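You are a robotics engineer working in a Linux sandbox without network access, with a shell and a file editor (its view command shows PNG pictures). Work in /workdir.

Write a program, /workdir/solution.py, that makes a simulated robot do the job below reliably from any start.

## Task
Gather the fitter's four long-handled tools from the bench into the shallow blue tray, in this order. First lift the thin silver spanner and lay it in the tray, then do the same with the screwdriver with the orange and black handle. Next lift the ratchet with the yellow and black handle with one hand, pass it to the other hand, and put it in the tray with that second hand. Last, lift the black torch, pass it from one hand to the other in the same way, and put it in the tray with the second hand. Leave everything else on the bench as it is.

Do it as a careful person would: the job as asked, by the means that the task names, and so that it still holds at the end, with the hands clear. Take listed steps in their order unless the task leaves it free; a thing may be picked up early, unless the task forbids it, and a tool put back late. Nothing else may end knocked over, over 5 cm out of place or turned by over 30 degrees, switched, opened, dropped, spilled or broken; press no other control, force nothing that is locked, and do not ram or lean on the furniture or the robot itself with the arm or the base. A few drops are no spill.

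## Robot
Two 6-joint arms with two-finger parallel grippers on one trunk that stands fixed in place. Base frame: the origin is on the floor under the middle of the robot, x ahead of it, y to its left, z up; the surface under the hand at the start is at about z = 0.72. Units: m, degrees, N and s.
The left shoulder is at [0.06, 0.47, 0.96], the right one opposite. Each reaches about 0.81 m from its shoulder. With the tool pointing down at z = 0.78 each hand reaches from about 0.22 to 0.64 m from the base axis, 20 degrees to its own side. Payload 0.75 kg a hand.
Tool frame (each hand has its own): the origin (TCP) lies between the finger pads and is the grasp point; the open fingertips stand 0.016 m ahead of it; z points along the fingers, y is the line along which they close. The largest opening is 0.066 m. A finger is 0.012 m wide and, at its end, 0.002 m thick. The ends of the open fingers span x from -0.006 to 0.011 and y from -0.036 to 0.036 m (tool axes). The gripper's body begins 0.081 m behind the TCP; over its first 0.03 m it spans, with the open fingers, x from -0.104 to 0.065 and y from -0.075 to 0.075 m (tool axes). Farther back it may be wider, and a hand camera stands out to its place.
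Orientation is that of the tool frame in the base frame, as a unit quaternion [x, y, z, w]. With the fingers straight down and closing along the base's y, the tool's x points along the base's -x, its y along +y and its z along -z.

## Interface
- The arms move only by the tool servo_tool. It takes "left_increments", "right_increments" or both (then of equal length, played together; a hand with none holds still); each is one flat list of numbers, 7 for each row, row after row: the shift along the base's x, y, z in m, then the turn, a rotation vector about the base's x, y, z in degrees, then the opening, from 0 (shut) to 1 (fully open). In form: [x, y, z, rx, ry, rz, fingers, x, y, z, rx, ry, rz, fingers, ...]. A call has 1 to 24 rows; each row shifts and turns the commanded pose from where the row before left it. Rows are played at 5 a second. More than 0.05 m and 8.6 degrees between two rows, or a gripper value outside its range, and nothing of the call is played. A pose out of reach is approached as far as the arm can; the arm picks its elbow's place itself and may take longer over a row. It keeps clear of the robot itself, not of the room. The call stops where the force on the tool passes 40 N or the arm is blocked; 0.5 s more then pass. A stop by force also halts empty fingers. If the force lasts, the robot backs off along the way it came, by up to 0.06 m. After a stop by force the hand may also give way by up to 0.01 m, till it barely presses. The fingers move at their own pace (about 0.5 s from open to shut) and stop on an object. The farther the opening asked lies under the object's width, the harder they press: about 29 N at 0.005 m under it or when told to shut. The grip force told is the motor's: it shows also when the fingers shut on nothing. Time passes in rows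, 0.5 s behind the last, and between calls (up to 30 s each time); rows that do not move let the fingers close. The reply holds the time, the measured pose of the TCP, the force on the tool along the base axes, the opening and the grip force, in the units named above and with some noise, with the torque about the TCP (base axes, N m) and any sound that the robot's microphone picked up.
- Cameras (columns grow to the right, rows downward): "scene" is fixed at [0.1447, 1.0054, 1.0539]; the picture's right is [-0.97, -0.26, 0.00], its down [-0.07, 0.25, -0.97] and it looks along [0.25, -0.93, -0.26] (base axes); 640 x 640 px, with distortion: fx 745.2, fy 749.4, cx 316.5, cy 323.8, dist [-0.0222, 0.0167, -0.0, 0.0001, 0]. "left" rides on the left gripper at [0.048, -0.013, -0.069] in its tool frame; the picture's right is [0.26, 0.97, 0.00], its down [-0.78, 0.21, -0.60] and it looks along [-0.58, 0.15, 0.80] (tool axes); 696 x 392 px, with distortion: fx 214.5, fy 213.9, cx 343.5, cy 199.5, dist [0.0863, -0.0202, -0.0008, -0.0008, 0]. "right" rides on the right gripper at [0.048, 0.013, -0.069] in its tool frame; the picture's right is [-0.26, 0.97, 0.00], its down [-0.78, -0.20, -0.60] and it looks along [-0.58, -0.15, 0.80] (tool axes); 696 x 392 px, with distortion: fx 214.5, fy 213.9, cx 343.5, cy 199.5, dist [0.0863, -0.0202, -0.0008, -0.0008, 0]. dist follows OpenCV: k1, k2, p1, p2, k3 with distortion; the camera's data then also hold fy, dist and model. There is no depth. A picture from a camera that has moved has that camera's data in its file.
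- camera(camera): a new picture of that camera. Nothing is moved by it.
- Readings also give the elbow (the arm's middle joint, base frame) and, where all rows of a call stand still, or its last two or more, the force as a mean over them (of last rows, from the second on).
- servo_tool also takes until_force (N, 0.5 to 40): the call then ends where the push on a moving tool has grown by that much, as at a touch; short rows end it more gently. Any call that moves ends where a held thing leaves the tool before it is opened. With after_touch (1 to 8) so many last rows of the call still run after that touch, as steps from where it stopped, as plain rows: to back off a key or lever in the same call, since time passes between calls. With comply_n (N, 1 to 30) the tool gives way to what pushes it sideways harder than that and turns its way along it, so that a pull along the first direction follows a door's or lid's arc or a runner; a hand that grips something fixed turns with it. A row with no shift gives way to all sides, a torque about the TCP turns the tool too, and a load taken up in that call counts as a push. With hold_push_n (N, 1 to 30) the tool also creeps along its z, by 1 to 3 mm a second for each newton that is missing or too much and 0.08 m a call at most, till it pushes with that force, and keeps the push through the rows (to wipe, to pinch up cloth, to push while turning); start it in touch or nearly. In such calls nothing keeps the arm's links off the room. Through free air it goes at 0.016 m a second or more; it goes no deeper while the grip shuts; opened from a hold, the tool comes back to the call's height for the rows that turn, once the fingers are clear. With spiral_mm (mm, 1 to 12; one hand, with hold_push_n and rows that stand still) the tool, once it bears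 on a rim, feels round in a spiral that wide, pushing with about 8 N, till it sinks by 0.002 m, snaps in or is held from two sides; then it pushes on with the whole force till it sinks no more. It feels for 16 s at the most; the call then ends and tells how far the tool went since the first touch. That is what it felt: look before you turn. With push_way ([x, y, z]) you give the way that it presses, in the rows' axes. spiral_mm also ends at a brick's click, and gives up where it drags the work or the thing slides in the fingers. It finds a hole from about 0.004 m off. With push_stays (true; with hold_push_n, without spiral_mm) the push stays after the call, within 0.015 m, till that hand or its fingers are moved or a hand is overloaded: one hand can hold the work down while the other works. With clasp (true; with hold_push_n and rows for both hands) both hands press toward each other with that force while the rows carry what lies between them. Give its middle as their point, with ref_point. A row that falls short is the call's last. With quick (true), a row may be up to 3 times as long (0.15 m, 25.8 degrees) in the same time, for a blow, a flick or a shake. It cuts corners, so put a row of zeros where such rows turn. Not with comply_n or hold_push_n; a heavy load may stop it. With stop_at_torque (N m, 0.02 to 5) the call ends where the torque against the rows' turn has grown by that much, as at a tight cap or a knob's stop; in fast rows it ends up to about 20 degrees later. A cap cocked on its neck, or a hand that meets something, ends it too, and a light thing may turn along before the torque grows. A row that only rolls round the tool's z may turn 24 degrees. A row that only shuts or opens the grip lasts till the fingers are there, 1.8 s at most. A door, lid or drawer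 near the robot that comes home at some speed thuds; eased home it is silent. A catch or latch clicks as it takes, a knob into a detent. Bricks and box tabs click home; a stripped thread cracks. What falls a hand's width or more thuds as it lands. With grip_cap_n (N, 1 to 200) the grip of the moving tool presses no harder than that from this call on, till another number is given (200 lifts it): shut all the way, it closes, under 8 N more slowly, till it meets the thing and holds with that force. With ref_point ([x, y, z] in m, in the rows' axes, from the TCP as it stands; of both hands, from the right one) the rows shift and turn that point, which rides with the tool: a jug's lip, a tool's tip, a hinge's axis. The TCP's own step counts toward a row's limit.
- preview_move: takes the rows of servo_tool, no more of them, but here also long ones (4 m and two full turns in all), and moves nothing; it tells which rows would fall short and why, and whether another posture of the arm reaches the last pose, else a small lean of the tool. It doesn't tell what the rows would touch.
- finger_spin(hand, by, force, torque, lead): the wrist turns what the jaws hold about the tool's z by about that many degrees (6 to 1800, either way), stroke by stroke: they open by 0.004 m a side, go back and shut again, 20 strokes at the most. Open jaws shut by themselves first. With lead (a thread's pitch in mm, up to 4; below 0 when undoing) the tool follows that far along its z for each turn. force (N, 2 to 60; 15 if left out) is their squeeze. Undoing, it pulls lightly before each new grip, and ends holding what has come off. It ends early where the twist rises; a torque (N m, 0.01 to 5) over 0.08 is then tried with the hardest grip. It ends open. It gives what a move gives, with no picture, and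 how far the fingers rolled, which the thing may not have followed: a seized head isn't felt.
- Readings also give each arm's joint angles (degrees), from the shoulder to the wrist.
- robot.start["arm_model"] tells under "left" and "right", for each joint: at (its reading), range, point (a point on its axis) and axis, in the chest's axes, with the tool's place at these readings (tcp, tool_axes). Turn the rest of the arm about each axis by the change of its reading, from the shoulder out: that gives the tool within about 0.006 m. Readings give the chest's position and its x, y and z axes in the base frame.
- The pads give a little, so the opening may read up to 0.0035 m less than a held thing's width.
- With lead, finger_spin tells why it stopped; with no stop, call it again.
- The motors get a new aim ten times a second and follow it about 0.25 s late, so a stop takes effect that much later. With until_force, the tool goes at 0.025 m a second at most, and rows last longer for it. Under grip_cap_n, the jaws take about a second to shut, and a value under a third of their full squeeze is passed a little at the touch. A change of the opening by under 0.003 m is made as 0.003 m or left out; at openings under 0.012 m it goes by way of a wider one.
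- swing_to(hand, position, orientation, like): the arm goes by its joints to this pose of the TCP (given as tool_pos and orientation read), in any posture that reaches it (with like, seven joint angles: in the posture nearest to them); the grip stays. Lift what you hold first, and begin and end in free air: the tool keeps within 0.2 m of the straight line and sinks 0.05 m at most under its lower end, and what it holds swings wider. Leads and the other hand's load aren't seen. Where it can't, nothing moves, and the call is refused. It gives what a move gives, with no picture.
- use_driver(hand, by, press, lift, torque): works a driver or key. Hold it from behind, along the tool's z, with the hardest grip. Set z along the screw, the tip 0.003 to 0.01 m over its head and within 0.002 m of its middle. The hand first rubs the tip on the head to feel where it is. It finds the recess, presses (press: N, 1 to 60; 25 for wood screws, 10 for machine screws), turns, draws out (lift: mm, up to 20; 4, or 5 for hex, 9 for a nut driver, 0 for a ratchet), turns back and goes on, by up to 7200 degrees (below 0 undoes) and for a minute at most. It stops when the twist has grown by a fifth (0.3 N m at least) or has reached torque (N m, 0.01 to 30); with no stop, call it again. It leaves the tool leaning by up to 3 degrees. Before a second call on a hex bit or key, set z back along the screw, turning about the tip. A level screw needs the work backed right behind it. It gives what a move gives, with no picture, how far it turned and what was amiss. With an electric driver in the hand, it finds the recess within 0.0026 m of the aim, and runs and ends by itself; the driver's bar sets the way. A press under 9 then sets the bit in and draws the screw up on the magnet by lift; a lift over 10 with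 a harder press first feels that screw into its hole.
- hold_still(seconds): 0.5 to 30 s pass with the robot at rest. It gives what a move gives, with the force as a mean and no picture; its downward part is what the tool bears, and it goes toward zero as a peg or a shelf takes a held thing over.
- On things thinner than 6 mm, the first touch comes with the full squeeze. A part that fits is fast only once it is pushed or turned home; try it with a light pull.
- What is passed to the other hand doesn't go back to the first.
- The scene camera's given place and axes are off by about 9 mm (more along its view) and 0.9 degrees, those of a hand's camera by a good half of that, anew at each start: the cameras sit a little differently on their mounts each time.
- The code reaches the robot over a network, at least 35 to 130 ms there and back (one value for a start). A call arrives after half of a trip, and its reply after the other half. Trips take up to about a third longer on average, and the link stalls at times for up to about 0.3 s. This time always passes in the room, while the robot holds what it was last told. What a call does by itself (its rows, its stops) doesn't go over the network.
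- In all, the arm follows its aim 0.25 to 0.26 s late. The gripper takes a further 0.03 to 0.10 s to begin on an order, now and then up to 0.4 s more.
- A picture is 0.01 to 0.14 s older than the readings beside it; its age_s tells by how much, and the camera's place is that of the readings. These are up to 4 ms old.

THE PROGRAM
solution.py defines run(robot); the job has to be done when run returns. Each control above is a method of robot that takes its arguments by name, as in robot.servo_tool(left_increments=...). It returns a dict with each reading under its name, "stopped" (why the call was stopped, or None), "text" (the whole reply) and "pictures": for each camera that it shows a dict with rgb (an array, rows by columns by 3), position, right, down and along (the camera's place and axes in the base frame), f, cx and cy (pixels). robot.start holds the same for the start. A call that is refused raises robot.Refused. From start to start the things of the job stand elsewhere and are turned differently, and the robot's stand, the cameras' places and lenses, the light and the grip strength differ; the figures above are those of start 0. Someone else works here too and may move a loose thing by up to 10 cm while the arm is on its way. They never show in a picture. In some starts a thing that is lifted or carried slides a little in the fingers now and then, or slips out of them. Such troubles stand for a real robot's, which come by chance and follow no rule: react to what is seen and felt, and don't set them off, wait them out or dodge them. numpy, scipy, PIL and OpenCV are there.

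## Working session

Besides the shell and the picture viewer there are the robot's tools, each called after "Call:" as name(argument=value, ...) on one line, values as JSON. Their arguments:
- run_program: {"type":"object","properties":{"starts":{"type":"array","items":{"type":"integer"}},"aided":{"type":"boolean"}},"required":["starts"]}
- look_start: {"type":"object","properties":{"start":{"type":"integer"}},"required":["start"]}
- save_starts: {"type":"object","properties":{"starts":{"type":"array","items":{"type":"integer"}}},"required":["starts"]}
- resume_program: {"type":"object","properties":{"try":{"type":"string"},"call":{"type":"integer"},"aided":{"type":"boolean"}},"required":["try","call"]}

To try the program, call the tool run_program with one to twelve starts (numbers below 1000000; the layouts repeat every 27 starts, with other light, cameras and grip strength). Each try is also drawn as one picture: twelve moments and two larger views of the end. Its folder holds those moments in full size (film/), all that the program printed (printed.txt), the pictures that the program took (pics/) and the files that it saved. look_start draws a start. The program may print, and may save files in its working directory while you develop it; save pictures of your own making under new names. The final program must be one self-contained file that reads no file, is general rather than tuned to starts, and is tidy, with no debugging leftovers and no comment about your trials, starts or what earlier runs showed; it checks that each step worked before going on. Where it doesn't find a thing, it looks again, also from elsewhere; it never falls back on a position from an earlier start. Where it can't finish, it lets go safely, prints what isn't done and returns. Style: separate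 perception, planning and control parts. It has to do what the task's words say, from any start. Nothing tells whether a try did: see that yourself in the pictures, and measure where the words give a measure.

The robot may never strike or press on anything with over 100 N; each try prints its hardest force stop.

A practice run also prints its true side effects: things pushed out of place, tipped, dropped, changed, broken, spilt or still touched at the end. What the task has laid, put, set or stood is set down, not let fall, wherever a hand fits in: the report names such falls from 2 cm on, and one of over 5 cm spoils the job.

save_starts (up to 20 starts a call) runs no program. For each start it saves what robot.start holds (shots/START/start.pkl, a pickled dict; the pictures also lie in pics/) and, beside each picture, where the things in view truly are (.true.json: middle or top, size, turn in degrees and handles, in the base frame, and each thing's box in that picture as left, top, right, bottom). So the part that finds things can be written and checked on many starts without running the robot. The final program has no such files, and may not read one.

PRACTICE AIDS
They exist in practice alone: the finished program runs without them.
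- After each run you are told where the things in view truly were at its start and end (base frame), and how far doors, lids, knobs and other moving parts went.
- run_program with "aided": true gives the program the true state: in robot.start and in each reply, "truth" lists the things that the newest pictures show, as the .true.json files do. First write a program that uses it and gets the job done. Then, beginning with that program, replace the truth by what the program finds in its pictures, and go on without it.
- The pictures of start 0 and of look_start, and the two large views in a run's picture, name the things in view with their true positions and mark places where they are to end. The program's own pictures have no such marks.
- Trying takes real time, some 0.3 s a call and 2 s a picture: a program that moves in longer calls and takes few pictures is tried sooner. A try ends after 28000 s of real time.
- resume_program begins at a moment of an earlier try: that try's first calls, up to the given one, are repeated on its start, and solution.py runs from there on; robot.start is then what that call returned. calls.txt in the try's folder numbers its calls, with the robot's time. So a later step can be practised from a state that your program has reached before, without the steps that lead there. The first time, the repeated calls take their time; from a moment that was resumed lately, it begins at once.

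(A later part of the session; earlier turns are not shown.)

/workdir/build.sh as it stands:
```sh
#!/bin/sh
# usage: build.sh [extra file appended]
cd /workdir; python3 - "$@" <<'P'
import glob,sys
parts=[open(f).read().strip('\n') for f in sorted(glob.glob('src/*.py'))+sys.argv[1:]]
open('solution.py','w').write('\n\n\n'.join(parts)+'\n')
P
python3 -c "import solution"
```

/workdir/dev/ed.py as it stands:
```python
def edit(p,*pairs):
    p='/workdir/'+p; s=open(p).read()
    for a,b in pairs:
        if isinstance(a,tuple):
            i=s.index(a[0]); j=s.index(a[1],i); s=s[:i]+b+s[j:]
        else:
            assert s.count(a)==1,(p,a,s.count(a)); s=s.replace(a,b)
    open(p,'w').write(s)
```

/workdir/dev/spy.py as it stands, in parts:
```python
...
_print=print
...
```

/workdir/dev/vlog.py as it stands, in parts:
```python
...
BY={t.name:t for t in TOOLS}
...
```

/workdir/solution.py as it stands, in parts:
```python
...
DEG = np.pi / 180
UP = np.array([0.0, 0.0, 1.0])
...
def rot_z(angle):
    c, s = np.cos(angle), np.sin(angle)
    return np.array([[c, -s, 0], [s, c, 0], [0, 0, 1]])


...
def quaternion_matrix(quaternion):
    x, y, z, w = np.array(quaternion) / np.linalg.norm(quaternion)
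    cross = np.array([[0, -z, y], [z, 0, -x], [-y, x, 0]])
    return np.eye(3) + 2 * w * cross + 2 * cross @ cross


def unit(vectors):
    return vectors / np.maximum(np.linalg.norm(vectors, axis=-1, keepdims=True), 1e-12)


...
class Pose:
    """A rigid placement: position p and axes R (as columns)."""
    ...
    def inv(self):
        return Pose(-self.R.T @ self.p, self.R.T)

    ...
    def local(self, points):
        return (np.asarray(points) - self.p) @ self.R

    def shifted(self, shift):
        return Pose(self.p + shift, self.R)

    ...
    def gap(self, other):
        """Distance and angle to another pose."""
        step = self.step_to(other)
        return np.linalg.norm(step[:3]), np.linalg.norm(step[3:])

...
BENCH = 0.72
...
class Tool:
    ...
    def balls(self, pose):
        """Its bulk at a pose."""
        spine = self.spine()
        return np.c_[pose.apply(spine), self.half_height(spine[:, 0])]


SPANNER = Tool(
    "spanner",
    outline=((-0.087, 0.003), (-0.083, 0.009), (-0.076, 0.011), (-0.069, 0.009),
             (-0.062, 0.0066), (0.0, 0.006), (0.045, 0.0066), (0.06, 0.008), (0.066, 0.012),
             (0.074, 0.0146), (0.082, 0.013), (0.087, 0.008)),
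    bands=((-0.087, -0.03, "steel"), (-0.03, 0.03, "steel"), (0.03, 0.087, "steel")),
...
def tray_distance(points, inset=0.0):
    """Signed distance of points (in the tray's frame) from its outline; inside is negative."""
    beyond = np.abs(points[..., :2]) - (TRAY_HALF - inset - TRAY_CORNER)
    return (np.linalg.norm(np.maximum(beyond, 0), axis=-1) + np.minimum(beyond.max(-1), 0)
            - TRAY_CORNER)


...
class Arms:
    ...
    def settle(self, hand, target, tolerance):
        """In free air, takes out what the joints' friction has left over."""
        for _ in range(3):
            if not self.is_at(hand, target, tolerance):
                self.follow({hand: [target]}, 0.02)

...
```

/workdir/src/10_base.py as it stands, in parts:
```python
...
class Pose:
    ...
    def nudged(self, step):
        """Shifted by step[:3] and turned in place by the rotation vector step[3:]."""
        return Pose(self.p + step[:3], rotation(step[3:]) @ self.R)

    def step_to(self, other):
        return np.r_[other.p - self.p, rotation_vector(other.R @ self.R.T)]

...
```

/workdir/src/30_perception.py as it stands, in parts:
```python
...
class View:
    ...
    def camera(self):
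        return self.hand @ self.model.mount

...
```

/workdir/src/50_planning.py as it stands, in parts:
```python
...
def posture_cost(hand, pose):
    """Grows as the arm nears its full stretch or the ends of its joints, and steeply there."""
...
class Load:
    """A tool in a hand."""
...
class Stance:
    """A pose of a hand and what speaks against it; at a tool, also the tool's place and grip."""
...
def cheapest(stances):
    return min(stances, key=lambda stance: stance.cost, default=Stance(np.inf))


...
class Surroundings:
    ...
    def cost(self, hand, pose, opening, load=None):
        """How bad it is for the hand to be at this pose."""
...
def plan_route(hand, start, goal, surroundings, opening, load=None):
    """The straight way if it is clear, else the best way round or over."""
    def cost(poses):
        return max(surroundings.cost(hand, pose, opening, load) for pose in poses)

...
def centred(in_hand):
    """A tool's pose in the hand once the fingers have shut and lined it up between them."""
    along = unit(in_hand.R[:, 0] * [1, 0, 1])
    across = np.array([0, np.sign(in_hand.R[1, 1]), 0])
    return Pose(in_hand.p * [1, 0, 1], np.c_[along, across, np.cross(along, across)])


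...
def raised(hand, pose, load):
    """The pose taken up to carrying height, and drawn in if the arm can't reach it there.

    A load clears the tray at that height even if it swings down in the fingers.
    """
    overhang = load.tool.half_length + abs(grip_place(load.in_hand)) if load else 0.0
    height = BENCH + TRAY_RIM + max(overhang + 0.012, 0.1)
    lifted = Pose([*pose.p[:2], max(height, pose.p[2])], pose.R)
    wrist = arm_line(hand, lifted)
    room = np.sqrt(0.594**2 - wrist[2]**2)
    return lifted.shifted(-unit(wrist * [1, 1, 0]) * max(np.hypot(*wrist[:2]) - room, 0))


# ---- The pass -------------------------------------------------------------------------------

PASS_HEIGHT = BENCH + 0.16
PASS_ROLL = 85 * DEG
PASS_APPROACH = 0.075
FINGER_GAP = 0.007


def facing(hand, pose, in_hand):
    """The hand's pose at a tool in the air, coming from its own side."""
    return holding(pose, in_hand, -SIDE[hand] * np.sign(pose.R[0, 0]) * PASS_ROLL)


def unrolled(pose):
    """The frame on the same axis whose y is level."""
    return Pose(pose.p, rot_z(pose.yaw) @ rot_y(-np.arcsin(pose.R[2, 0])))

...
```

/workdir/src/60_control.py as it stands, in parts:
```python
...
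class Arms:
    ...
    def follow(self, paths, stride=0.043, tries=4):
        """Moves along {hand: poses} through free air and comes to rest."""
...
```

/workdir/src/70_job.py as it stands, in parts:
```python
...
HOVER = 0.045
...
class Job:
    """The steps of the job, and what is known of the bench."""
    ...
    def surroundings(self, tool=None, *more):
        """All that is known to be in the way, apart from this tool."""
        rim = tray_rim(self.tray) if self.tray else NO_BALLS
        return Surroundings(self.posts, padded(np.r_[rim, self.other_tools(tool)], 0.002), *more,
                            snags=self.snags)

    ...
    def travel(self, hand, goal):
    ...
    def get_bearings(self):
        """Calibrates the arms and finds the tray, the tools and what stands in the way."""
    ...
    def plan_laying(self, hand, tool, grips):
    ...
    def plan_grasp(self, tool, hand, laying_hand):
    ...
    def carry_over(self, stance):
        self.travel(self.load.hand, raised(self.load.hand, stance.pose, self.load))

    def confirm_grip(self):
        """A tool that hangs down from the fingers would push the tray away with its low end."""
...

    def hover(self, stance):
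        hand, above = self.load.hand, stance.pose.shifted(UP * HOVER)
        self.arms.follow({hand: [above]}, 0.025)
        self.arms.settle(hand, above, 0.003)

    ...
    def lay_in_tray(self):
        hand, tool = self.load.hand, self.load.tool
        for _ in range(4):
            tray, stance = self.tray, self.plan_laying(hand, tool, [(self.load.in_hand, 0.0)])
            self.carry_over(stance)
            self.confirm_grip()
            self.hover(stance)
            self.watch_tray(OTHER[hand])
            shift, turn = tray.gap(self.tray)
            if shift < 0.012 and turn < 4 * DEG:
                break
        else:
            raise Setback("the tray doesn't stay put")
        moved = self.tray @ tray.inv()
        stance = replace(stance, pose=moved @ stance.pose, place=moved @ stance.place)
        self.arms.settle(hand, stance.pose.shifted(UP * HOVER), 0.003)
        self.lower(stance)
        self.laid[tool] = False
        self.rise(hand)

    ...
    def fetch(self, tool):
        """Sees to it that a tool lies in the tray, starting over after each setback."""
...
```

```bash
cd /workdir/dev && python3 - <<'P'
from ed import edit
edit('src/50_planning.py',
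('''    return lifted.shifted(-unit(wrist * [1, 1, 0]) * max(np.hypot(*wrist[:2]) - room, 0))
''','''    return lifted.shifted(-unit(wrist * [1, 1, 0]) * max(np.hypot(*wrist[:2]) - room, 0))


def plan_entry(load, now, goal, tray, surroundings):
    """A pose beside the tray with a clear, level way to a goal over it, or None."""
    limit = posture_cost(load.hand, goal) + 1

    def entry(heading):
        for distance in np.arange(0, 0.3, 0.02):
            pose = goal.shifted(rot_z(heading)[:, 0] * distance)
            if surroundings.cost(load.hand, pose, 0.0, load) > limit:
                break
            if tray_distance(tray.local(load.tool.balls(pose @ load.in_hand)[:, :3])).min() > 0.02:
                return Stance(now.gap(pose)[0] + distance / 2, pose)
        return Stance(np.inf)

    x, y, _ = now.p - goal.p
    return cheapest(entry(np.arctan2(y, x) + turn * DEG) for turn in range(-45, 46, 15)).pose
'''))
edit('src/70_job.py',
('''    def hover(self, stance):
''','''    def carry_to_tray(self, stance):
        """A flat tool goes in low over the rim; the others may swing, and come from above."""
        load, above = self.load, stance.pose.shifted(UP * HOVER)
        entry = load.tool.flat and plan_entry(load, self.arms.pose(load.hand), above, self.tray,
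                                              self.surroundings())
        if entry:
            self.travel(load.hand, entry)
            self.arms.settle(load.hand, entry, 0.006)
        else:
            self.carry_over(stance)
            self.confirm_grip()
        self.hover(stance)

    def hover(self, stance):
'''),
('''            self.carry_over(stance)
            self.confirm_grip()
            self.hover(stance)
            self.watch_tray''','''            self.carry_to_tray(stance)
            self.watch_tray'''))
P
cd .. && ./build.sh && awk 'length>100' solution.py; cat > dev/tentry.py <<'P'
from vlog import *
import solution as S
for run in sys.argv[1:]:
    D=pickle.load(open(f'/workdir/runs/{run}/log.pkl','rb'))
    E=[e for e in D['log'] if e.get('tag')=='confirm' and e['tool']=='spanner']
    if not E: continue
    e=E[0]
    j=Job.__new__(Job); j.tray=Pose(*e['tray']); j.posts=D['posts']; j.snags=[]; j.laid={}; j.places={BY[n]:Pose(*v) for n,v in e['places'].items()}
    h=e['hand']
    class A:
        def pose(s,hand): return Pose(e['reading'][hand+'_tool_pos'],quaternion_matrix(e['reading'][hand+'_orientation']))
    j.arms=A(); g=j.plan_grasp(SPANNER,h,h); load=Load(h,SPANNER,centred(g.pose.inv()@j.places[SPANNER])); del j.places[SPANNER]
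    st=j.plan_laying(h,SPANNER,[(load.in_hand,0.)]); now=raised(h,g.pose,load); ab=st.pose.shifted(UP*HOVER); sur=j.surroundings()
    t=time.time(); en=plan_entry(load,now,ab,j.tray,sur); t=time.time()-t
    txt=''
    if en:
        R=plan_route(h,now,en,sur,0.0,load)
        over=max([(p@load.in_hand).p[2]-BENCH for p in R if tray_distance(j.tray.local((p@load.in_hand).p))<0.01],default=0)
        txt=f"entry {en.p} route cost {max(sur.cost(h,p,0.,load) for p in R):.1f} turn {now.gap(en)[1]/DEG:.0f} over {over:.3f} top {max(p.p[2] for p in R):.2f}"
    print(run[4:],int(run.split('start')[1])%27,h,now.p[:2],ab.p,f'goalcost {sur.cost(h,ab,0.,load):.1f}/{posture_cost(h,ab):.1f}',txt or None,f'{t:.2f}s')
P
cd dev; python3 - <<'P'
import glob,os
seen={}
for d in sorted(glob.glob('/workdir/runs/0[1-3]*/log.pkl')):
    r=d.split('/')[3]
    if int(r[:3])<16: continue
    seen[int(r.split('start')[1])%27]=r
open('/tmp/r27.txt','w').write(' '.join(seen[k] for k in sorted(seen)))
P
python3 tentry.py $(cat /tmp/r27.txt)
```

```text
start0 0 right [ 0.325 -0.408] [ 0.37  -0.085  0.783] goalcost 0.0/0.0 entry [ 0.337 -0.323  0.783] route cost 0.0 turn 123 over 0.000 top 0.84 0.03s
start1 1 right [ 0.45  -0.382] [ 0.379 -0.147  0.783] goalcost 0.0/0.0 entry [ 0.453 -0.266  0.783] route cost 0.0 turn 42 over 0.000 top 0.83 0.02s
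start2 2 right [ 0.364 -0.446] [ 0.43  -0.151  0.783] goalcost 0.0/0.0 entry [ 0.365 -0.275  0.783] route cost 0.0 turn 6 over 0.000 top 0.83 0.02s
start3 3 right [ 0.26  -0.431] [ 0.326 -0.128  0.783] goalcost 0.0/0.0 entry [ 0.331 -0.248  0.783] route cost 0.0 turn 95 over 0.000 top 0.84 0.02s
start4 4 right [ 0.375 -0.479] [ 0.379 -0.248  0.783] goalcost 0.0/0.0 entry [ 0.377 -0.368  0.783] route cost 0.0 turn 47 over 0.000 top 0.83 0.03s
start5 5 right [ 0.452 -0.23 ] [ 0.318 -0.059  0.784] goalcost 0.0/0.0 entry [ 0.392 -0.153  0.784] route cost 0.0 turn 178 over 0.080 top 0.84 0.03s
start6 6 right [ 0.353 -0.291] [ 0.338 -0.026  0.783] goalcost 0.0/0.0 entry [ 0.354 -0.306  0.783] route cost 0.0 turn 127 over 0.000 top 0.84 0.03s
start7 7 right [ 0.306 -0.343] [ 0.328 -0.084  0.783] goalcost 0.0/0.0 entry [ 0.346 -0.183  0.783] route cost 0.0 turn 25 over 0.000 top 0.84 0.02s
start8 8 right [ 0.4   -0.458] [ 0.366 -0.088  0.783] goalcost 0.0/0.0 entry [ 0.414 -0.219  0.783] route cost 0.0 turn 122 over 0.000 top 0.84 0.03s
start9 9 right [ 0.399 -0.286] [0.356 0.025 0.784] goalcost 0.0/0.0 entry [ 0.37  -0.074  0.784] route cost 0.0 turn 87 over 0.000 top 0.84 0.02s
start10 10 right [ 0.355 -0.428] [ 0.32  -0.153  0.783] goalcost 0.0/0.0 entry [ 0.355 -0.431  0.783] route cost 0.0 turn 139 over 0.000 top 0.84 0.03s
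start11 11 right [ 0.348 -0.312] [ 0.334 -0.051  0.783] goalcost 0.0/0.0 entry [ 0.34  -0.151  0.783] route cost 0.0 turn 13 over 0.000 top 0.83 0.02s
start12 12 right [ 0.314 -0.259] [ 0.395 -0.045  0.783] goalcost 0.0/0.0 entry [ 0.337 -0.126  0.783] route cost 0.0 turn 168 over 0.000 top 0.84 0.02s
start13 13 right [ 0.289 -0.257] [ 0.378 -0.02   0.783] goalcost 0.0/0.0 entry [ 0.32  -0.101  0.783] route cost 0.0 turn 28 over 0.000 top 0.83 0.01s
start14 14 right [ 0.419 -0.441] [ 0.3   -0.2    0.783] goalcost 0.0/0.0 entry [ 0.397 -0.397  0.783] route cost 0.6 turn 153 over 0.000 top 0.84 0.03s
start15 15 right [ 0.336 -0.481] [ 0.312 -0.18   0.783] goalcost 0.0/0.0 None 0.01s
start16 16 right [ 0.408 -0.298] [ 0.341 -0.004  0.783] goalcost 0.0/0.0 entry [ 0.363 -0.102  0.783] route cost 0.3 turn 157 over 0.000 top 0.84 0.02s
start17 17 right [ 0.468 -0.32 ] [ 0.361 -0.048  0.783] goalcost 0.0/0.0 entry [ 0.442 -0.253  0.783] route cost 0.0 turn 14 over 0.000 top 0.82 0.03s
start72 18 right [ 0.348 -0.314] [ 0.309 -0.101  0.783] goalcost 0.0/0.0 entry [ 0.327 -0.199  0.783] route cost 0.0 turn 49 over 0.000 top 0.83 0.02s
start19 19 right [ 0.425 -0.338] [ 0.397 -0.129  0.783] goalcost 0.0/0.0 entry [ 0.474 -0.313  0.783] route cost 0.0 turn 72 over 0.000 top 0.84 0.03s
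start20 20 right [ 0.494 -0.354] [ 0.427 -0.007  0.786] goalcost 0.0/0.0 entry [ 0.446 -0.105  0.786] route cost 0.7 turn 62 over 0.000 top 0.84 0.02s
start21 21 right [ 0.453 -0.46 ] [ 0.371 -0.101  0.783] goalcost 0.0/0.0 entry [ 0.366 -0.241  0.783] route cost 0.0 turn 90 over 0.000 top 0.84 0.02s
start22 22 right [ 0.316 -0.407] [ 0.322 -0.081  0.783] goalcost 0.0/0.0 entry [ 0.32  -0.161  0.783] route cost 0.0 turn 159 over 0.000 top 0.84 0.01s
start23 23 right [ 0.338 -0.496] [ 0.409 -0.147  0.783] goalcost 0.0/0.0 entry [ 0.32  -0.326  0.783] route cost 0.0 turn 50 over 0.000 top 0.84 0.03s
start24 24 right [ 0.31  -0.185] [0.434 0.11  0.787] goalcost 1.4/1.4 entry [0.403 0.036 0.787] route cost 0.0 turn 147 over 0.000 top 0.84 0.02s
start25 25 right [ 0.404 -0.272] [0.322 0.058 0.786] goalcost 0.0/0.0 entry [ 0.38  -0.175  0.786] route cost 0.0 turn 43 over 0.000 top 0.84 0.03s
```

```bash
cd /workdir && cat > dev/exp_entry.py <<'P'
_hover=Job.hover
def _true(s,tag):
    h=s.load.hand; r=s.arms.robot.r.camera(camera=h); T={t['name']:t for t in r['truth'] if 'centre' in t}
    if 'spanner' not in T: T={t['name']:t for t in s.arms.robot.r.camera(camera='scene')['truth'] if 'centre' in t}
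    t=T.get('spanner',{}); _print(tag,t.get('centre'),t.get('foot_top_z'),'rim 0.742')
def _h(s,stance):
    h=s.load.hand; above=stance.pose.shifted(UP*HOVER); _true(s,'entry')
    now=s.arms.pose(h); s.arms.follow({h:[now.nudged(now.step_to(above)/2)]},0.025); _true(s,'half')
    _hover(s,stance); _true(s,'hover')
Job.hover=_h
def _run(s):
    s.get_bearings(); s.fetch(SPANNER)
Job.run=_run
P
./build.sh dev/spy.py dev/exp_entry.py && echo ok
```

```text
ok
```

Call:
run_program(starts=[2,5,14,20,24], aided=true)

```text
start 2: the program ran to its end; ended at 133 s after 74 calls; force stops 0; side effects: none; picture: runs/044_start2/film.png
truly, at the start (base frame, m): spanner middle [0.368, -0.442, 0.724], turned -175.0 degrees; work tray top [0.409, -0.168, 0.722], turned -1.0 degrees; cross screwdriver middle [0.43, 0.22, 0.735], turned 0.0 degrees; ratchet middle [0.315, 0.081, 0.736], turned -56.0 degrees; work tray middle [0.409, -0.168, 0.731], turned -1.0 degrees; torch middle [0.462, 0.408, 0.742], turned -128.0 degrees; cleaner spray bottle trigger middle [0.554, -0.313, 0.9], turned to -0.0 degrees (shut 0.0, open 20.0); cleaner spray bottle middle [0.57, -0.34, 0.832], turned -60.0 degrees; metal sleeve middle [0.61, 0.19, 0.755], turned -90.0 degrees; grooved bush middle [0.65, 0.11, 0.756], turned -90.0 degrees; red-taped reject bush middle [0.63, -0.01, 0.756], turned -90.0 degrees; rubber stamp middle [0.58, 0.31, 0.759], turned -80.0 degrees
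truly, at the end (base frame, m): spanner middle [0.428, -0.139, 0.728], turned 180.0 degrees; work tray top [0.409, -0.167, 0.722], turned -1.0 degrees; cross screwdriver middle [0.43, 0.22, 0.735], turned 0.0 degrees; ratchet middle [0.315, 0.081, 0.736], turned -56.0 degrees; work tray middle [0.409, -0.167, 0.731], turned -1.0 degrees; torch middle [0.462, 0.408, 0.742], turned -128.0 degrees; cleaner spray bottle trigger middle [0.554, -0.313, 0.9], turned to -0.0 degrees (shut 0.0, open 20.0); cleaner spray bottle middle [0.57, -0.34, 0.832], turned -60.0 degrees; red-taped reject bush middle [0.63, -0.01, 0.756], turned -90.0 degrees; grooved bush middle [0.65, 0.11, 0.756], turned -90.0 degrees; parts scale tare button middle [0.754, -0.065, 0.739], slid to -0.0 (shut 0.0, open 0.002); rubber stamp middle [0.58, 0.31, 0.759], turned -80.0 degrees; metal sleeve middle [0.61, 0.19, 0.755], turned -90.0 degrees; way oil bottle middle [0.58, -0.51, 0.811], turned -90.0 degrees; oil bottle cap middle [0.58, -0.51, 0.897], turned -90.0 degrees
truly, parts that move: cleaner spray bottle trigger turns from 0 (shut) to 20 (open) degrees: -0 at the start, -0 to -0 on the way, -0 at the end; gauge plunger slides from 0 (shut) to 14 (open) mm: -0 at the start, -0 to -0 on the way, -0 at the end; press ram slides from 0 (shut) to 19 (open) mm: 0 at the start, 0 to 0 on the way, 0 at the end; press lever turns from 0 (shut) to 58 (open) degrees: -0 at the start, -0 to -0 on the way, -0 at the end; right bench drawer slides from 0 (shut) to 340 (open) mm: 0 at the start, 0 to 0 on the way, 0 at the end; parts scale tare button slides from 0 (shut) to 2 (open) mm: -0 at the start, -0 to -0 on the way, -0 at the end; left bench drawer slides from 0 (shut) to 340 (open) mm: 0 at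 the start, 0 to 0 on the way, 0 at the end
entry [0.361, -0.274, 0.766] [0.761, 0.771] rim 0.742
half [0.394, -0.21, 0.766] [0.761, 0.771] rim 0.742
hover [0.428, -0.146, 0.768] [0.763, 0.773] rim 0.742

start 5: the program ran to its end; ended at 162 s after 93 calls; force stops 0; side effects: none; picture: runs/044_start5/film.png
truly, at the start (base frame, m): spanner middle [0.451, -0.226, 0.724], turned 86.0 degrees; work tray top [0.297, -0.077, 0.722], turned 87.0 degrees; cross screwdriver middle [0.357, 0.207, 0.735], turned -176.0 degrees; ratchet middle [0.531, 0.078, 0.736], turned 95.0 degrees; work tray middle [0.297, -0.077, 0.731], turned 87.0 degrees; torch middle [0.402, 0.383, 0.742], turned 19.0 degrees; metal sleeve middle [0.61, 0.274, 0.755], turned -90.0 degrees; rubber stamp middle [0.58, 0.394, 0.759], turned -80.0 degrees; grooved bush middle [0.65, 0.11, 0.756], turned -90.0 degrees; cleaner spray bottle trigger middle [0.554, -0.229, 0.9], turned to -0.0 degrees (shut 0.0, open 20.0); red-taped reject bush middle [0.63, -0.01, 0.756], turned -90.0 degrees; cleaner spray bottle middle [0.57, -0.256, 0.832], turned -60.0 degrees; white wiper cloth middle [0.822, 0.278, 0.723], its own corners [[0.7, 0.38, 0.725], [0.718, 0.163, 0.723], [0.937, 0.18, 0.724], [0.92, 0.397, 0.723]], 100% lying open
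truly, at the end (base frame, m): spanner middle [0.312, -0.05, 0.728], turned 87.0 degrees; work tray top [0.297, -0.077, 0.722], turned 87.0 degrees; cross screwdriver middle [0.357, 0.207, 0.735], turned -176.0 degrees; ratchet middle [0.531, 0.078, 0.736], turned 95.0 degrees; work tray middle [0.297, -0.077, 0.731], turned 87.0 degrees; torch middle [0.402, 0.383, 0.742], turned 19.0 degrees; cleaner spray bottle trigger middle [0.554, -0.229, 0.9], turned to -0.0 degrees (shut 0.0, open 20.0); cleaner spray bottle middle [0.57, -0.256, 0.832], turned -60.0 degrees; red-taped reject bush middle [0.63, -0.01, 0.756], turned -90.0 degrees; rubber stamp middle [0.58, 0.394, 0.759], turned -80.0 degrees; way oil bottle middle [0.58, -0.426, 0.811], turned -90.0 degrees; oil bottle cap middle [0.58, -0.426, 0.897], turned -90.0 degrees; grooved bush middle [0.65, 0.11, 0.756], turned -90.0 degrees; metal sleeve middle [0.61, 0.274, 0.755], turned -90.0 degrees
truly, parts that move: cleaner spray bottle trigger turns from 0 (shut) to 20 (open) degrees: -0 at the start, -0 to -0 on the way, -0 at the end; gauge plunger slides from 0 (shut) to 14 (open) mm: -0 at the start, -0 to -0 on the way, -0 at the end; press ram slides from 0 (shut) to 19 (open) mm: 0 at the start, 0 to 0 on the way, 0 at the end; press lever turns from 0 (shut) to 58 (open) degrees: -0 at the start, -0 to -0 on the way, -0 at the end; right bench drawer slides from 0 (shut) to 340 (open) mm: 0 at the start, 0 to 0 on the way, 0 at the end; parts scale tare button slides from 0 (shut) to 2 (open) mm: -0 at the start, -0 to -0 on the way, -0 at the end; left bench drawer slides from 0 (shut) to 340 (open) mm: 0 at the start, 0 to 0 on the way, 0 at the end
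The spanner: it has been moved.
entry [0.385, -0.219, 0.774] [0.768, 0.779] rim 0.742
half [0.349, -0.135, 0.773] [0.768, 0.779] rim 0.742
hover [0.31, -0.055, 0.77] [0.764, 0.775] rim 0.742

start 14: the program ran to its end; ended at 166 s after 84 calls; force stops 0; side effects: none; picture: runs/044_start14/film.png
truly, at the start (base frame, m): spanner middle [0.418, -0.45, 0.724], turned 85.0 degrees; work tray top [0.314, -0.166, 0.722], turned 111.0 degrees; cross screwdriver middle [0.456, 0.376, 0.735], turned 111.0 degrees; ratchet middle [0.397, 0.177, 0.736], turned -171.0 degrees; work tray middle [0.314, -0.166, 0.731], turned 111.0 degrees; torch middle [0.33, 0.458, 0.742], turned 76.0 degrees; cleaner spray bottle trigger middle [0.52, -0.283, 0.9], turned to -0.0 degrees (shut 0.0, open 20.0); cleaner spray bottle middle [0.536, -0.31, 0.832], turned -60.0 degrees; metal sleeve middle [0.576, 0.22, 0.755], turned -90.0 degrees; red-taped reject bush middle [0.63, -0.01, 0.756], turned -90.0 degrees; rubber stamp middle [0.546, 0.34, 0.759], turned -80.0 degrees; oil bottle cap middle [0.546, -0.48, 0.897], turned -90.0 degrees; grooved bush middle [0.65, 0.11, 0.756], turned -90.0 degrees
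truly, at the end (base frame, m): spanner middle [0.285, -0.15, 0.728], turned -70.0 degrees; work tray top [0.313, -0.166, 0.722], turned 111.0 degrees; cross screwdriver middle [0.456, 0.376, 0.735], turned 111.0 degrees; ratchet middle [0.397, 0.177, 0.736], turned -171.0 degrees; work tray middle [0.313, -0.166, 0.731], turned 111.0 degrees; torch middle [0.33, 0.458, 0.742], turned 76.0 degrees; cleaner spray bottle trigger middle [0.52, -0.283, 0.9], turned to -0.0 degrees (shut 0.0, open 20.0); cleaner spray bottle middle [0.536, -0.31, 0.832], turned -60.0 degrees; way oil bottle middle [0.546, -0.48, 0.811], turned -90.0 degrees; oil bottle cap middle [0.546, -0.48, 0.897], turned -90.0 degrees; rubber stamp middle [0.546, 0.34, 0.759], turned -80.0 degrees; red-taped reject bush middle [0.63, -0.01, 0.756], turned -90.0 degrees; metal sleeve middle [0.576, 0.22, 0.755], turned -90.0 degrees
truly, parts that move: cleaner spray bottle trigger turns from 0 (shut) to 20 (open) degrees: -0 at the start, -0 to -0 on the way, -0 at the end; gauge plunger slides from 0 (shut) to 14 (open) mm: -0 at the start, -0 to -0 on the way, -0 at the end; press ram slides from 0 (shut) to 19 (open) mm: 0 at the start, 0 to 0 on the way, 0 at the end; press lever turns from 0 (shut) to 58 (open) degrees: -0 at the start, -0 to -0 on the way, -0 at the end; parts scale tare button slides from 0 (shut) to 2 (open) mm: -0 at the start, -0 to -0 on the way, -0 at the end; left bench drawer slides from 0 (shut) to 340 (open) mm: 0 at the start, 0 to 0 on the way, 0 at the end; right bench drawer slides from 0 (shut) to 340 (open) mm: 0 at the start, 0 to 0 on the way, 0 at the end
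The spanner: it has been moved.
entry [0.349, -0.428, 0.772] [0.765, 0.779] rim 0.742
half [0.318, -0.291, 0.77] [0.764, 0.777] rim 0.742
hover [0.288, -0.154, 0.77] [0.764, 0.776] rim 0.742

start 20: the program ran to its end; ended at 151 s after 75 calls; force stops 0; side effects: none; picture: runs/044_start20/film.png
truly, at the start (base frame, m): spanner middle [0.492, -0.35, 0.724], turned 121.0 degrees; work tray top [0.444, 0.014, 0.722], turned -179.0 degrees; cross screwdriver middle [0.413, 0.329, 0.735], turned 122.0 degrees; ratchet middle [0.41, 0.135, 0.736], turned 1.0 degrees; work tray middle [0.444, 0.014, 0.731], turned -179.0 degrees; torch middle [0.55, 0.416, 0.742], turned -102.0 degrees; rubber stamp middle [0.63, 0.351, 0.759], turned -80.0 degrees; metal sleeve middle [0.66, 0.231, 0.755], turned -90.0 degrees; cleaner spray bottle trigger middle [0.604, -0.272, 0.9], turned to -0.0 degrees (shut 0.0, open 20.0); grooved bush middle [0.7, 0.16, 0.756], turned -90.0 degrees
truly, at the end (base frame, m): spanner middle [0.422, 0.001, 0.728], turned -178.0 degrees; work tray top [0.444, 0.013, 0.722], turned -179.0 degrees; cross screwdriver middle [0.413, 0.329, 0.735], turned 122.0 degrees; ratchet middle [0.41, 0.135, 0.736], turned 1.0 degrees; work tray middle [0.444, 0.013, 0.731], turned -179.0 degrees; torch middle [0.55, 0.416, 0.742], turned -102.0 degrees; right bench drawer middle [0.445, -0.157, 0.594], slid to 0.0 (shut 0.0, open 0.34); red-taped reject bush middle [0.68, 0.04, 0.756], turned -90.0 degrees; cleaner spray bottle trigger middle [0.604, -0.272, 0.9], turned to -0.0 degrees (shut 0.0, open 20.0); oil bottle cap middle [0.63, -0.469, 0.897], turned -90.0 degrees; grooved bush middle [0.7, 0.16, 0.756],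 turned -90.0 degrees; metal sleeve middle [0.66, 0.231, 0.755], turned -90.0 degrees; cleaner spray bottle middle [0.62, -0.299, 0.832], turned -60.0 degrees; way oil bottle middle [0.63, -0.469, 0.811], turned -90.0 degrees
truly, parts that move: cleaner spray bottle trigger turns from 0 (shut) to 20 (open) degrees: -0 at the start, -0 to -0 on the way, -0 at the end; press lever turns from 0 (shut) to 58 (open) degrees: -0 at the start, -0 to -0 on the way, -0 at the end; left bench drawer slides from 0 (shut) to 340 (open) mm: 0 at the start, 0 to 0 on the way, 0 at the end; right bench drawer slides from 0 (shut) to 340 (open) mm: 0 at the start, 0 to 0 on the way, 0 at the end; gauge plunger slides from 0 (shut) to 14 (open) mm: -0 at the start, -0 to -0 on the way, -0 at the end; parts scale tare button slides from 0 (shut) to 2 (open) mm: -0 at the start, -0 to -0 on the way, -0 at the end
entry [0.44, -0.096, 0.774] [0.766, 0.781] rim 0.742
half [0.431, -0.046, 0.774] [0.766, 0.781] rim 0.742
hover [0.418, 0.002, 0.772] [0.764, 0.78] rim 0.742

start 24: the program ran to its end; ended at 147 s after 76 calls; force stops 0; side effects: none; picture: runs/044_start24/film.png
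truly, at the start (base frame, m): spanner middle [0.307, -0.188, 0.724], turned 102.0 degrees; work tray top [0.466, 0.122, 0.722], turned 135.0 degrees; cross screwdriver middle [0.502, 0.375, 0.735], turned 168.0 degrees; ratchet middle [0.549, 0.299, 0.736], turned -179.0 degrees; work tray middle [0.466, 0.122, 0.731], turned 135.0 degrees; torch middle [0.354, 0.582, 0.742], turned 171.0 degrees; cleaner spray bottle trigger middle [0.604, -0.129, 0.9], turned to -0.0 degrees (shut 0.0, open 20.0); left bench drawer middle [0.445, 0.437, 0.594], slid to 0.0 (shut 0.0, open 0.34); cleaner spray bottle middle [0.62, -0.156, 0.832], turned -60.0 degrees; rubber stamp middle [0.63, 0.494, 0.759], turned -80.0 degrees
truly, at the end (base frame, m): spanner middle [0.433, 0.11, 0.728], turned -45.0 degrees; work tray top [0.463, 0.114, 0.722], turned 135.0 degrees; cross screwdriver middle [0.502, 0.375, 0.735], turned 168.0 degrees; ratchet middle [0.549, 0.299, 0.736], turned -179.0 degrees; work tray middle [0.463, 0.114, 0.731], turned 135.0 degrees; torch middle [0.354, 0.582, 0.742], turned 171.0 degrees; grooved bush middle [0.7, 0.16, 0.756], turned -90.0 degrees; red-taped reject bush middle [0.68, 0.04, 0.756], turned -90.0 degrees; metal sleeve middle [0.66, 0.374, 0.755], turned -90.0 degrees; cleaner spray bottle trigger middle [0.604, -0.129, 0.9], turned to -0.0 degrees (shut 0.0, open 20.0); oil bottle cap middle [0.63, -0.326, 0.897], turned -90.0 degrees; cleaner spray bottle middle [0.62, -0.156, 0.832], turned -60.0 degrees; right bench drawer middle [0.445, -0.157, 0.594], slid to 0.0 (shut 0.0, open 0.34); way oil bottle middle [0.63, -0.326, 0.811], turned -90.0 degrees; rubber stamp middle [0.63, 0.494, 0.759], turned -80.0 degrees
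truly, parts that move: cleaner spray bottle trigger turns from 0 (shut) to 20 (open) degrees: -0 at the start, -0 to -0 on the way, -0 at the end; left bench drawer slides from 0 (shut) to 340 (open) mm: 0 at the start, 0 to 0 on the way, 0 at the end; press lever turns from 0 (shut) to 58 (open) degrees: -0 at the start, -0 to -0 on the way, -0 at the end; right bench drawer slides from 0 (shut) to 340 (open) mm: 0 at the start, 0 to 0 on the way, 0 at the end; gauge plunger slides from 0 (shut) to 14 (open) mm: -0 at the start, -0 to -0 on the way, -0 at the end; parts scale tare button slides from 0 (shut) to 2 (open) mm: -0 at the start, -0 to -0 on the way, -0 at the end
entry [0.404, 0.041, 0.777] [0.76, 0.794] rim 0.742
half [0.42, 0.078, 0.777] [0.76, 0.794] rim 0.742
hover [0.434, 0.117, 0.774] [0.757, 0.791] rim 0.742
```

```bash
cd /workdir && ./build.sh && cd dev && python3 - <<'P'
import pickle
for run in ('044_start24','035_start24'):
    D=pickle.load(open(f'/workdir/runs/{run}/log.pkl','rb'))
    last=None
    for i,e in enumerate(D['log']):
        if e['tag']=='call':
            if run.startswith('044') and i>50: print('   call',i,e['where'][-3:],e['reading']['right_tool_pos'],e['reading']['right_force'],e['reading']['stopped'])
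            continue
        t=[x for x in e['truth'] if x['name']=='work tray' and 'centre' in x]
        if t and (t[0]['centre']!=last or (run.startswith('044') and i>50)): print(run,i,e['tag'],e['tool'],t[0]['centre']); last=t[0]['centre']
P
```

```text
044_start24 1 survey  [0.466, 0.122, 0.731]
044_start24 51 confirm spanner [0.466, 0.122, 0.731]
   call 52 ['take', 'shut_on', 'set_opening'] [0.3092, -0.1843, 0.7366] [-0.1, 2.7, 13.1] None
   call 53 ['lift', 'rise', 'follow'] [0.3136, -0.1862, 0.8408] [0.1, 1.7, -10.9] None
   call 54 ['carry_to_tray', 'travel', 'follow'] [0.3772, 0.018, 0.7903] [-7.8, -10.9, 5.3] None
   call 55 ['carry_to_tray', 'travel', 'follow'] [0.3866, 0.044, 0.7851] [-8.4, -12.7, 6.0] None
   call 56 ['carry_to_tray', '_h', 'follow'] [0.4023, 0.0814, 0.7853] [-11.6, -17.1, 4.0] None
   call 57 ['_h', 'hover', 'follow'] [0.4175, 0.1198, 0.7822] [-12.8, -21.5, 4.4] None
   call 58 ['watch_tray', 'travel', 'follow'] [0.4176, 0.1208, 0.7823] [-11.6, -19.0, 4.7] None
044_start24 59 watch_tray spanner [0.466, 0.122, 0.731]
   call 60 ['lay_in_tray', 'settle', 'follow'] [0.4144, 0.1162, 0.7832] [14.2, 22.7, -9.1] None
   call 61 ['lay_in_tray', 'settle', 'follow'] [0.4217, 0.1201, 0.7923] [-9.7, -12.7, 1.9] None
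   call 62 ['lay_in_tray', 'settle', 'follow'] [0.4175, 0.1128, 0.7768] [2.3, 2.5, 4.6] None
   call 63 ['close_in', 'close_in', 'follow'] [0.417, 0.1179, 0.7551] [-11.6, -17.7, 7.1] None
   call 64 ['lower', 'close_in', 'close_in'] [0.4159, 0.1216, 0.7433] [-11.2, -16.7, 9.2] None
   call 65 ['lower', 'close_in', 'close_in'] [0.4168, 0.1213, 0.7414] [4.5, 7.4, 5.4] None
   call 66 ['lower', 'close_in', 'close_in'] [0.4169, 0.1211, 0.7414] [-1.3, -0.9, 6.3] None
   call 67 ['lay_in_tray', 'lower', 'set_opening'] [0.4178, 0.1201, 0.7419] [-3.2, -4.1, 6.1] None
   call 68 ['lower', 'withdraw', 'follow'] [0.4039, 0.0821, 0.772] [13.3, 19.1, -8.5] None
   call 69 ['lay_in_tray', 'rise', 'follow'] [0.4083, 0.0849, 0.8436] [0.9, -0.2, -9.2] None
   call 70 ['park', 'travel', 'follow'] [0.2699, -0.4071, 0.9931] [10.9, 6.8, 2.2] None
   call 71 ['inspect', 'travel', 'follow'] [0.2694, -0.4075, 0.9928] [9.6, 4.6, -0.4] None
044_start24 72 inspect spanner [0.463, 0.114, 0.731]
035_start24 1 survey  [0.466, 0.122, 0.731]
035_start24 92 inspect spanner [0.465, 0.12, 0.731]
035_start24 129 inspect screwdriver [0.459, 0.115, 0.731]
035_start24 171 inspect ratchet [0.452, 0.11, 0.731]
035_start24 213 inspect torch [0.437, 0.095, 0.731]
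```

```bash
cd /workdir/dev && python3 - <<'P'
import pickle,glob,numpy as np
out=[]
for f in sorted(glob.glob('/workdir/runs/0[1-4]*/log.pkl')):
    run=f.split('/')[3]
    if int(run[:3])<18: continue
    D=pickle.load(open(f,'rb')); P=[]
    for e in D['log']:
        if e['tag']=='call' or not e.get('truth'): continue
        t=[x for x in e['truth'] if x['name']=='work tray' and 'centre' in x]
        if t: P.append((np.array(t[0]['centre']),e['tool']))
    if P:
        d=np.linalg.norm(P[-1][0]-P[0][0]); lay=int(run.split('start')[1])%27
        if d>.008 or lay==24:
            steps={}
            for (a,_),(b,t) in zip(P,P[1:]): steps[t[:3]]=steps.get(t[:3],0)+np.linalg.norm(b-a)*1000
            print(run,lay,f'{d*1000:.0f} mm',{k:round(v) for k,v in steps.items() if v>1})
P
```

```text
018_start105 24 2 mm {'spa': 2, 'scr': 4}
020_start61 7 34 mm {'spa': 1, 'scr': 1, 'rat': 4, 'tor': 30}
020_start65 11 9 mm {'spa': 12, 'rat': 1, 'tor': 2}
022_start106 25 9 mm {'spa': 3, 'rat': 1, 'tor': 6}
022_start132 24 2 mm {'spa': 2, 'scr': 3, 'rat': 1}
023_start110 2 9 mm {'spa': 2, 'rat': 5, 'tor': 2}
023_start159 24 11 mm {'spa': 7, 'scr': 1, 'rat': 2, 'tor': 1}
023_start186 24 3 mm {'spa': 5, 'scr': 3}
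024_start118 10 13 mm {'spa': 2, 'scr': 7, 'rat': 4, 'tor': 2}
031_start12 12 87 mm {'scr': 94, 'rat': 7, 'tor': 2}
031_start6 6 78 mm {'spa': 1, 'scr': 77, 'rat': 1}
033_start6 6 82 mm {'spa': 2, 'scr': 82}
034_start6 6 77 mm {'spa': 1, 'scr': 77}
035_start24 24 40 mm {'spa': 2, 'scr': 8, 'rat': 9, 'tor': 21}
036_start17 17 10 mm {'scr': 3, 'tor': 13}
036_start2 2 13 mm {'spa': 1, 'scr': 3, 'rat': 12, 'tor': 3}
037_start1 1 11 mm {'scr': 1, 'rat': 19}
038_start14 14 25 mm {'spa': 28}
038_start19 19 8 mm {'scr': 9}
038_start7 7 15 mm {'scr': 2, 'tor': 19}
044_start24 24 9 mm {'spa': 9}
```

```bash
cd /workdir && ./build.sh && cp solution.py dev/solution_v4.py && grep -c "Spy\|pickle\|open(" solution.py; awk 'length>100' solution.py
```

```text
0
```

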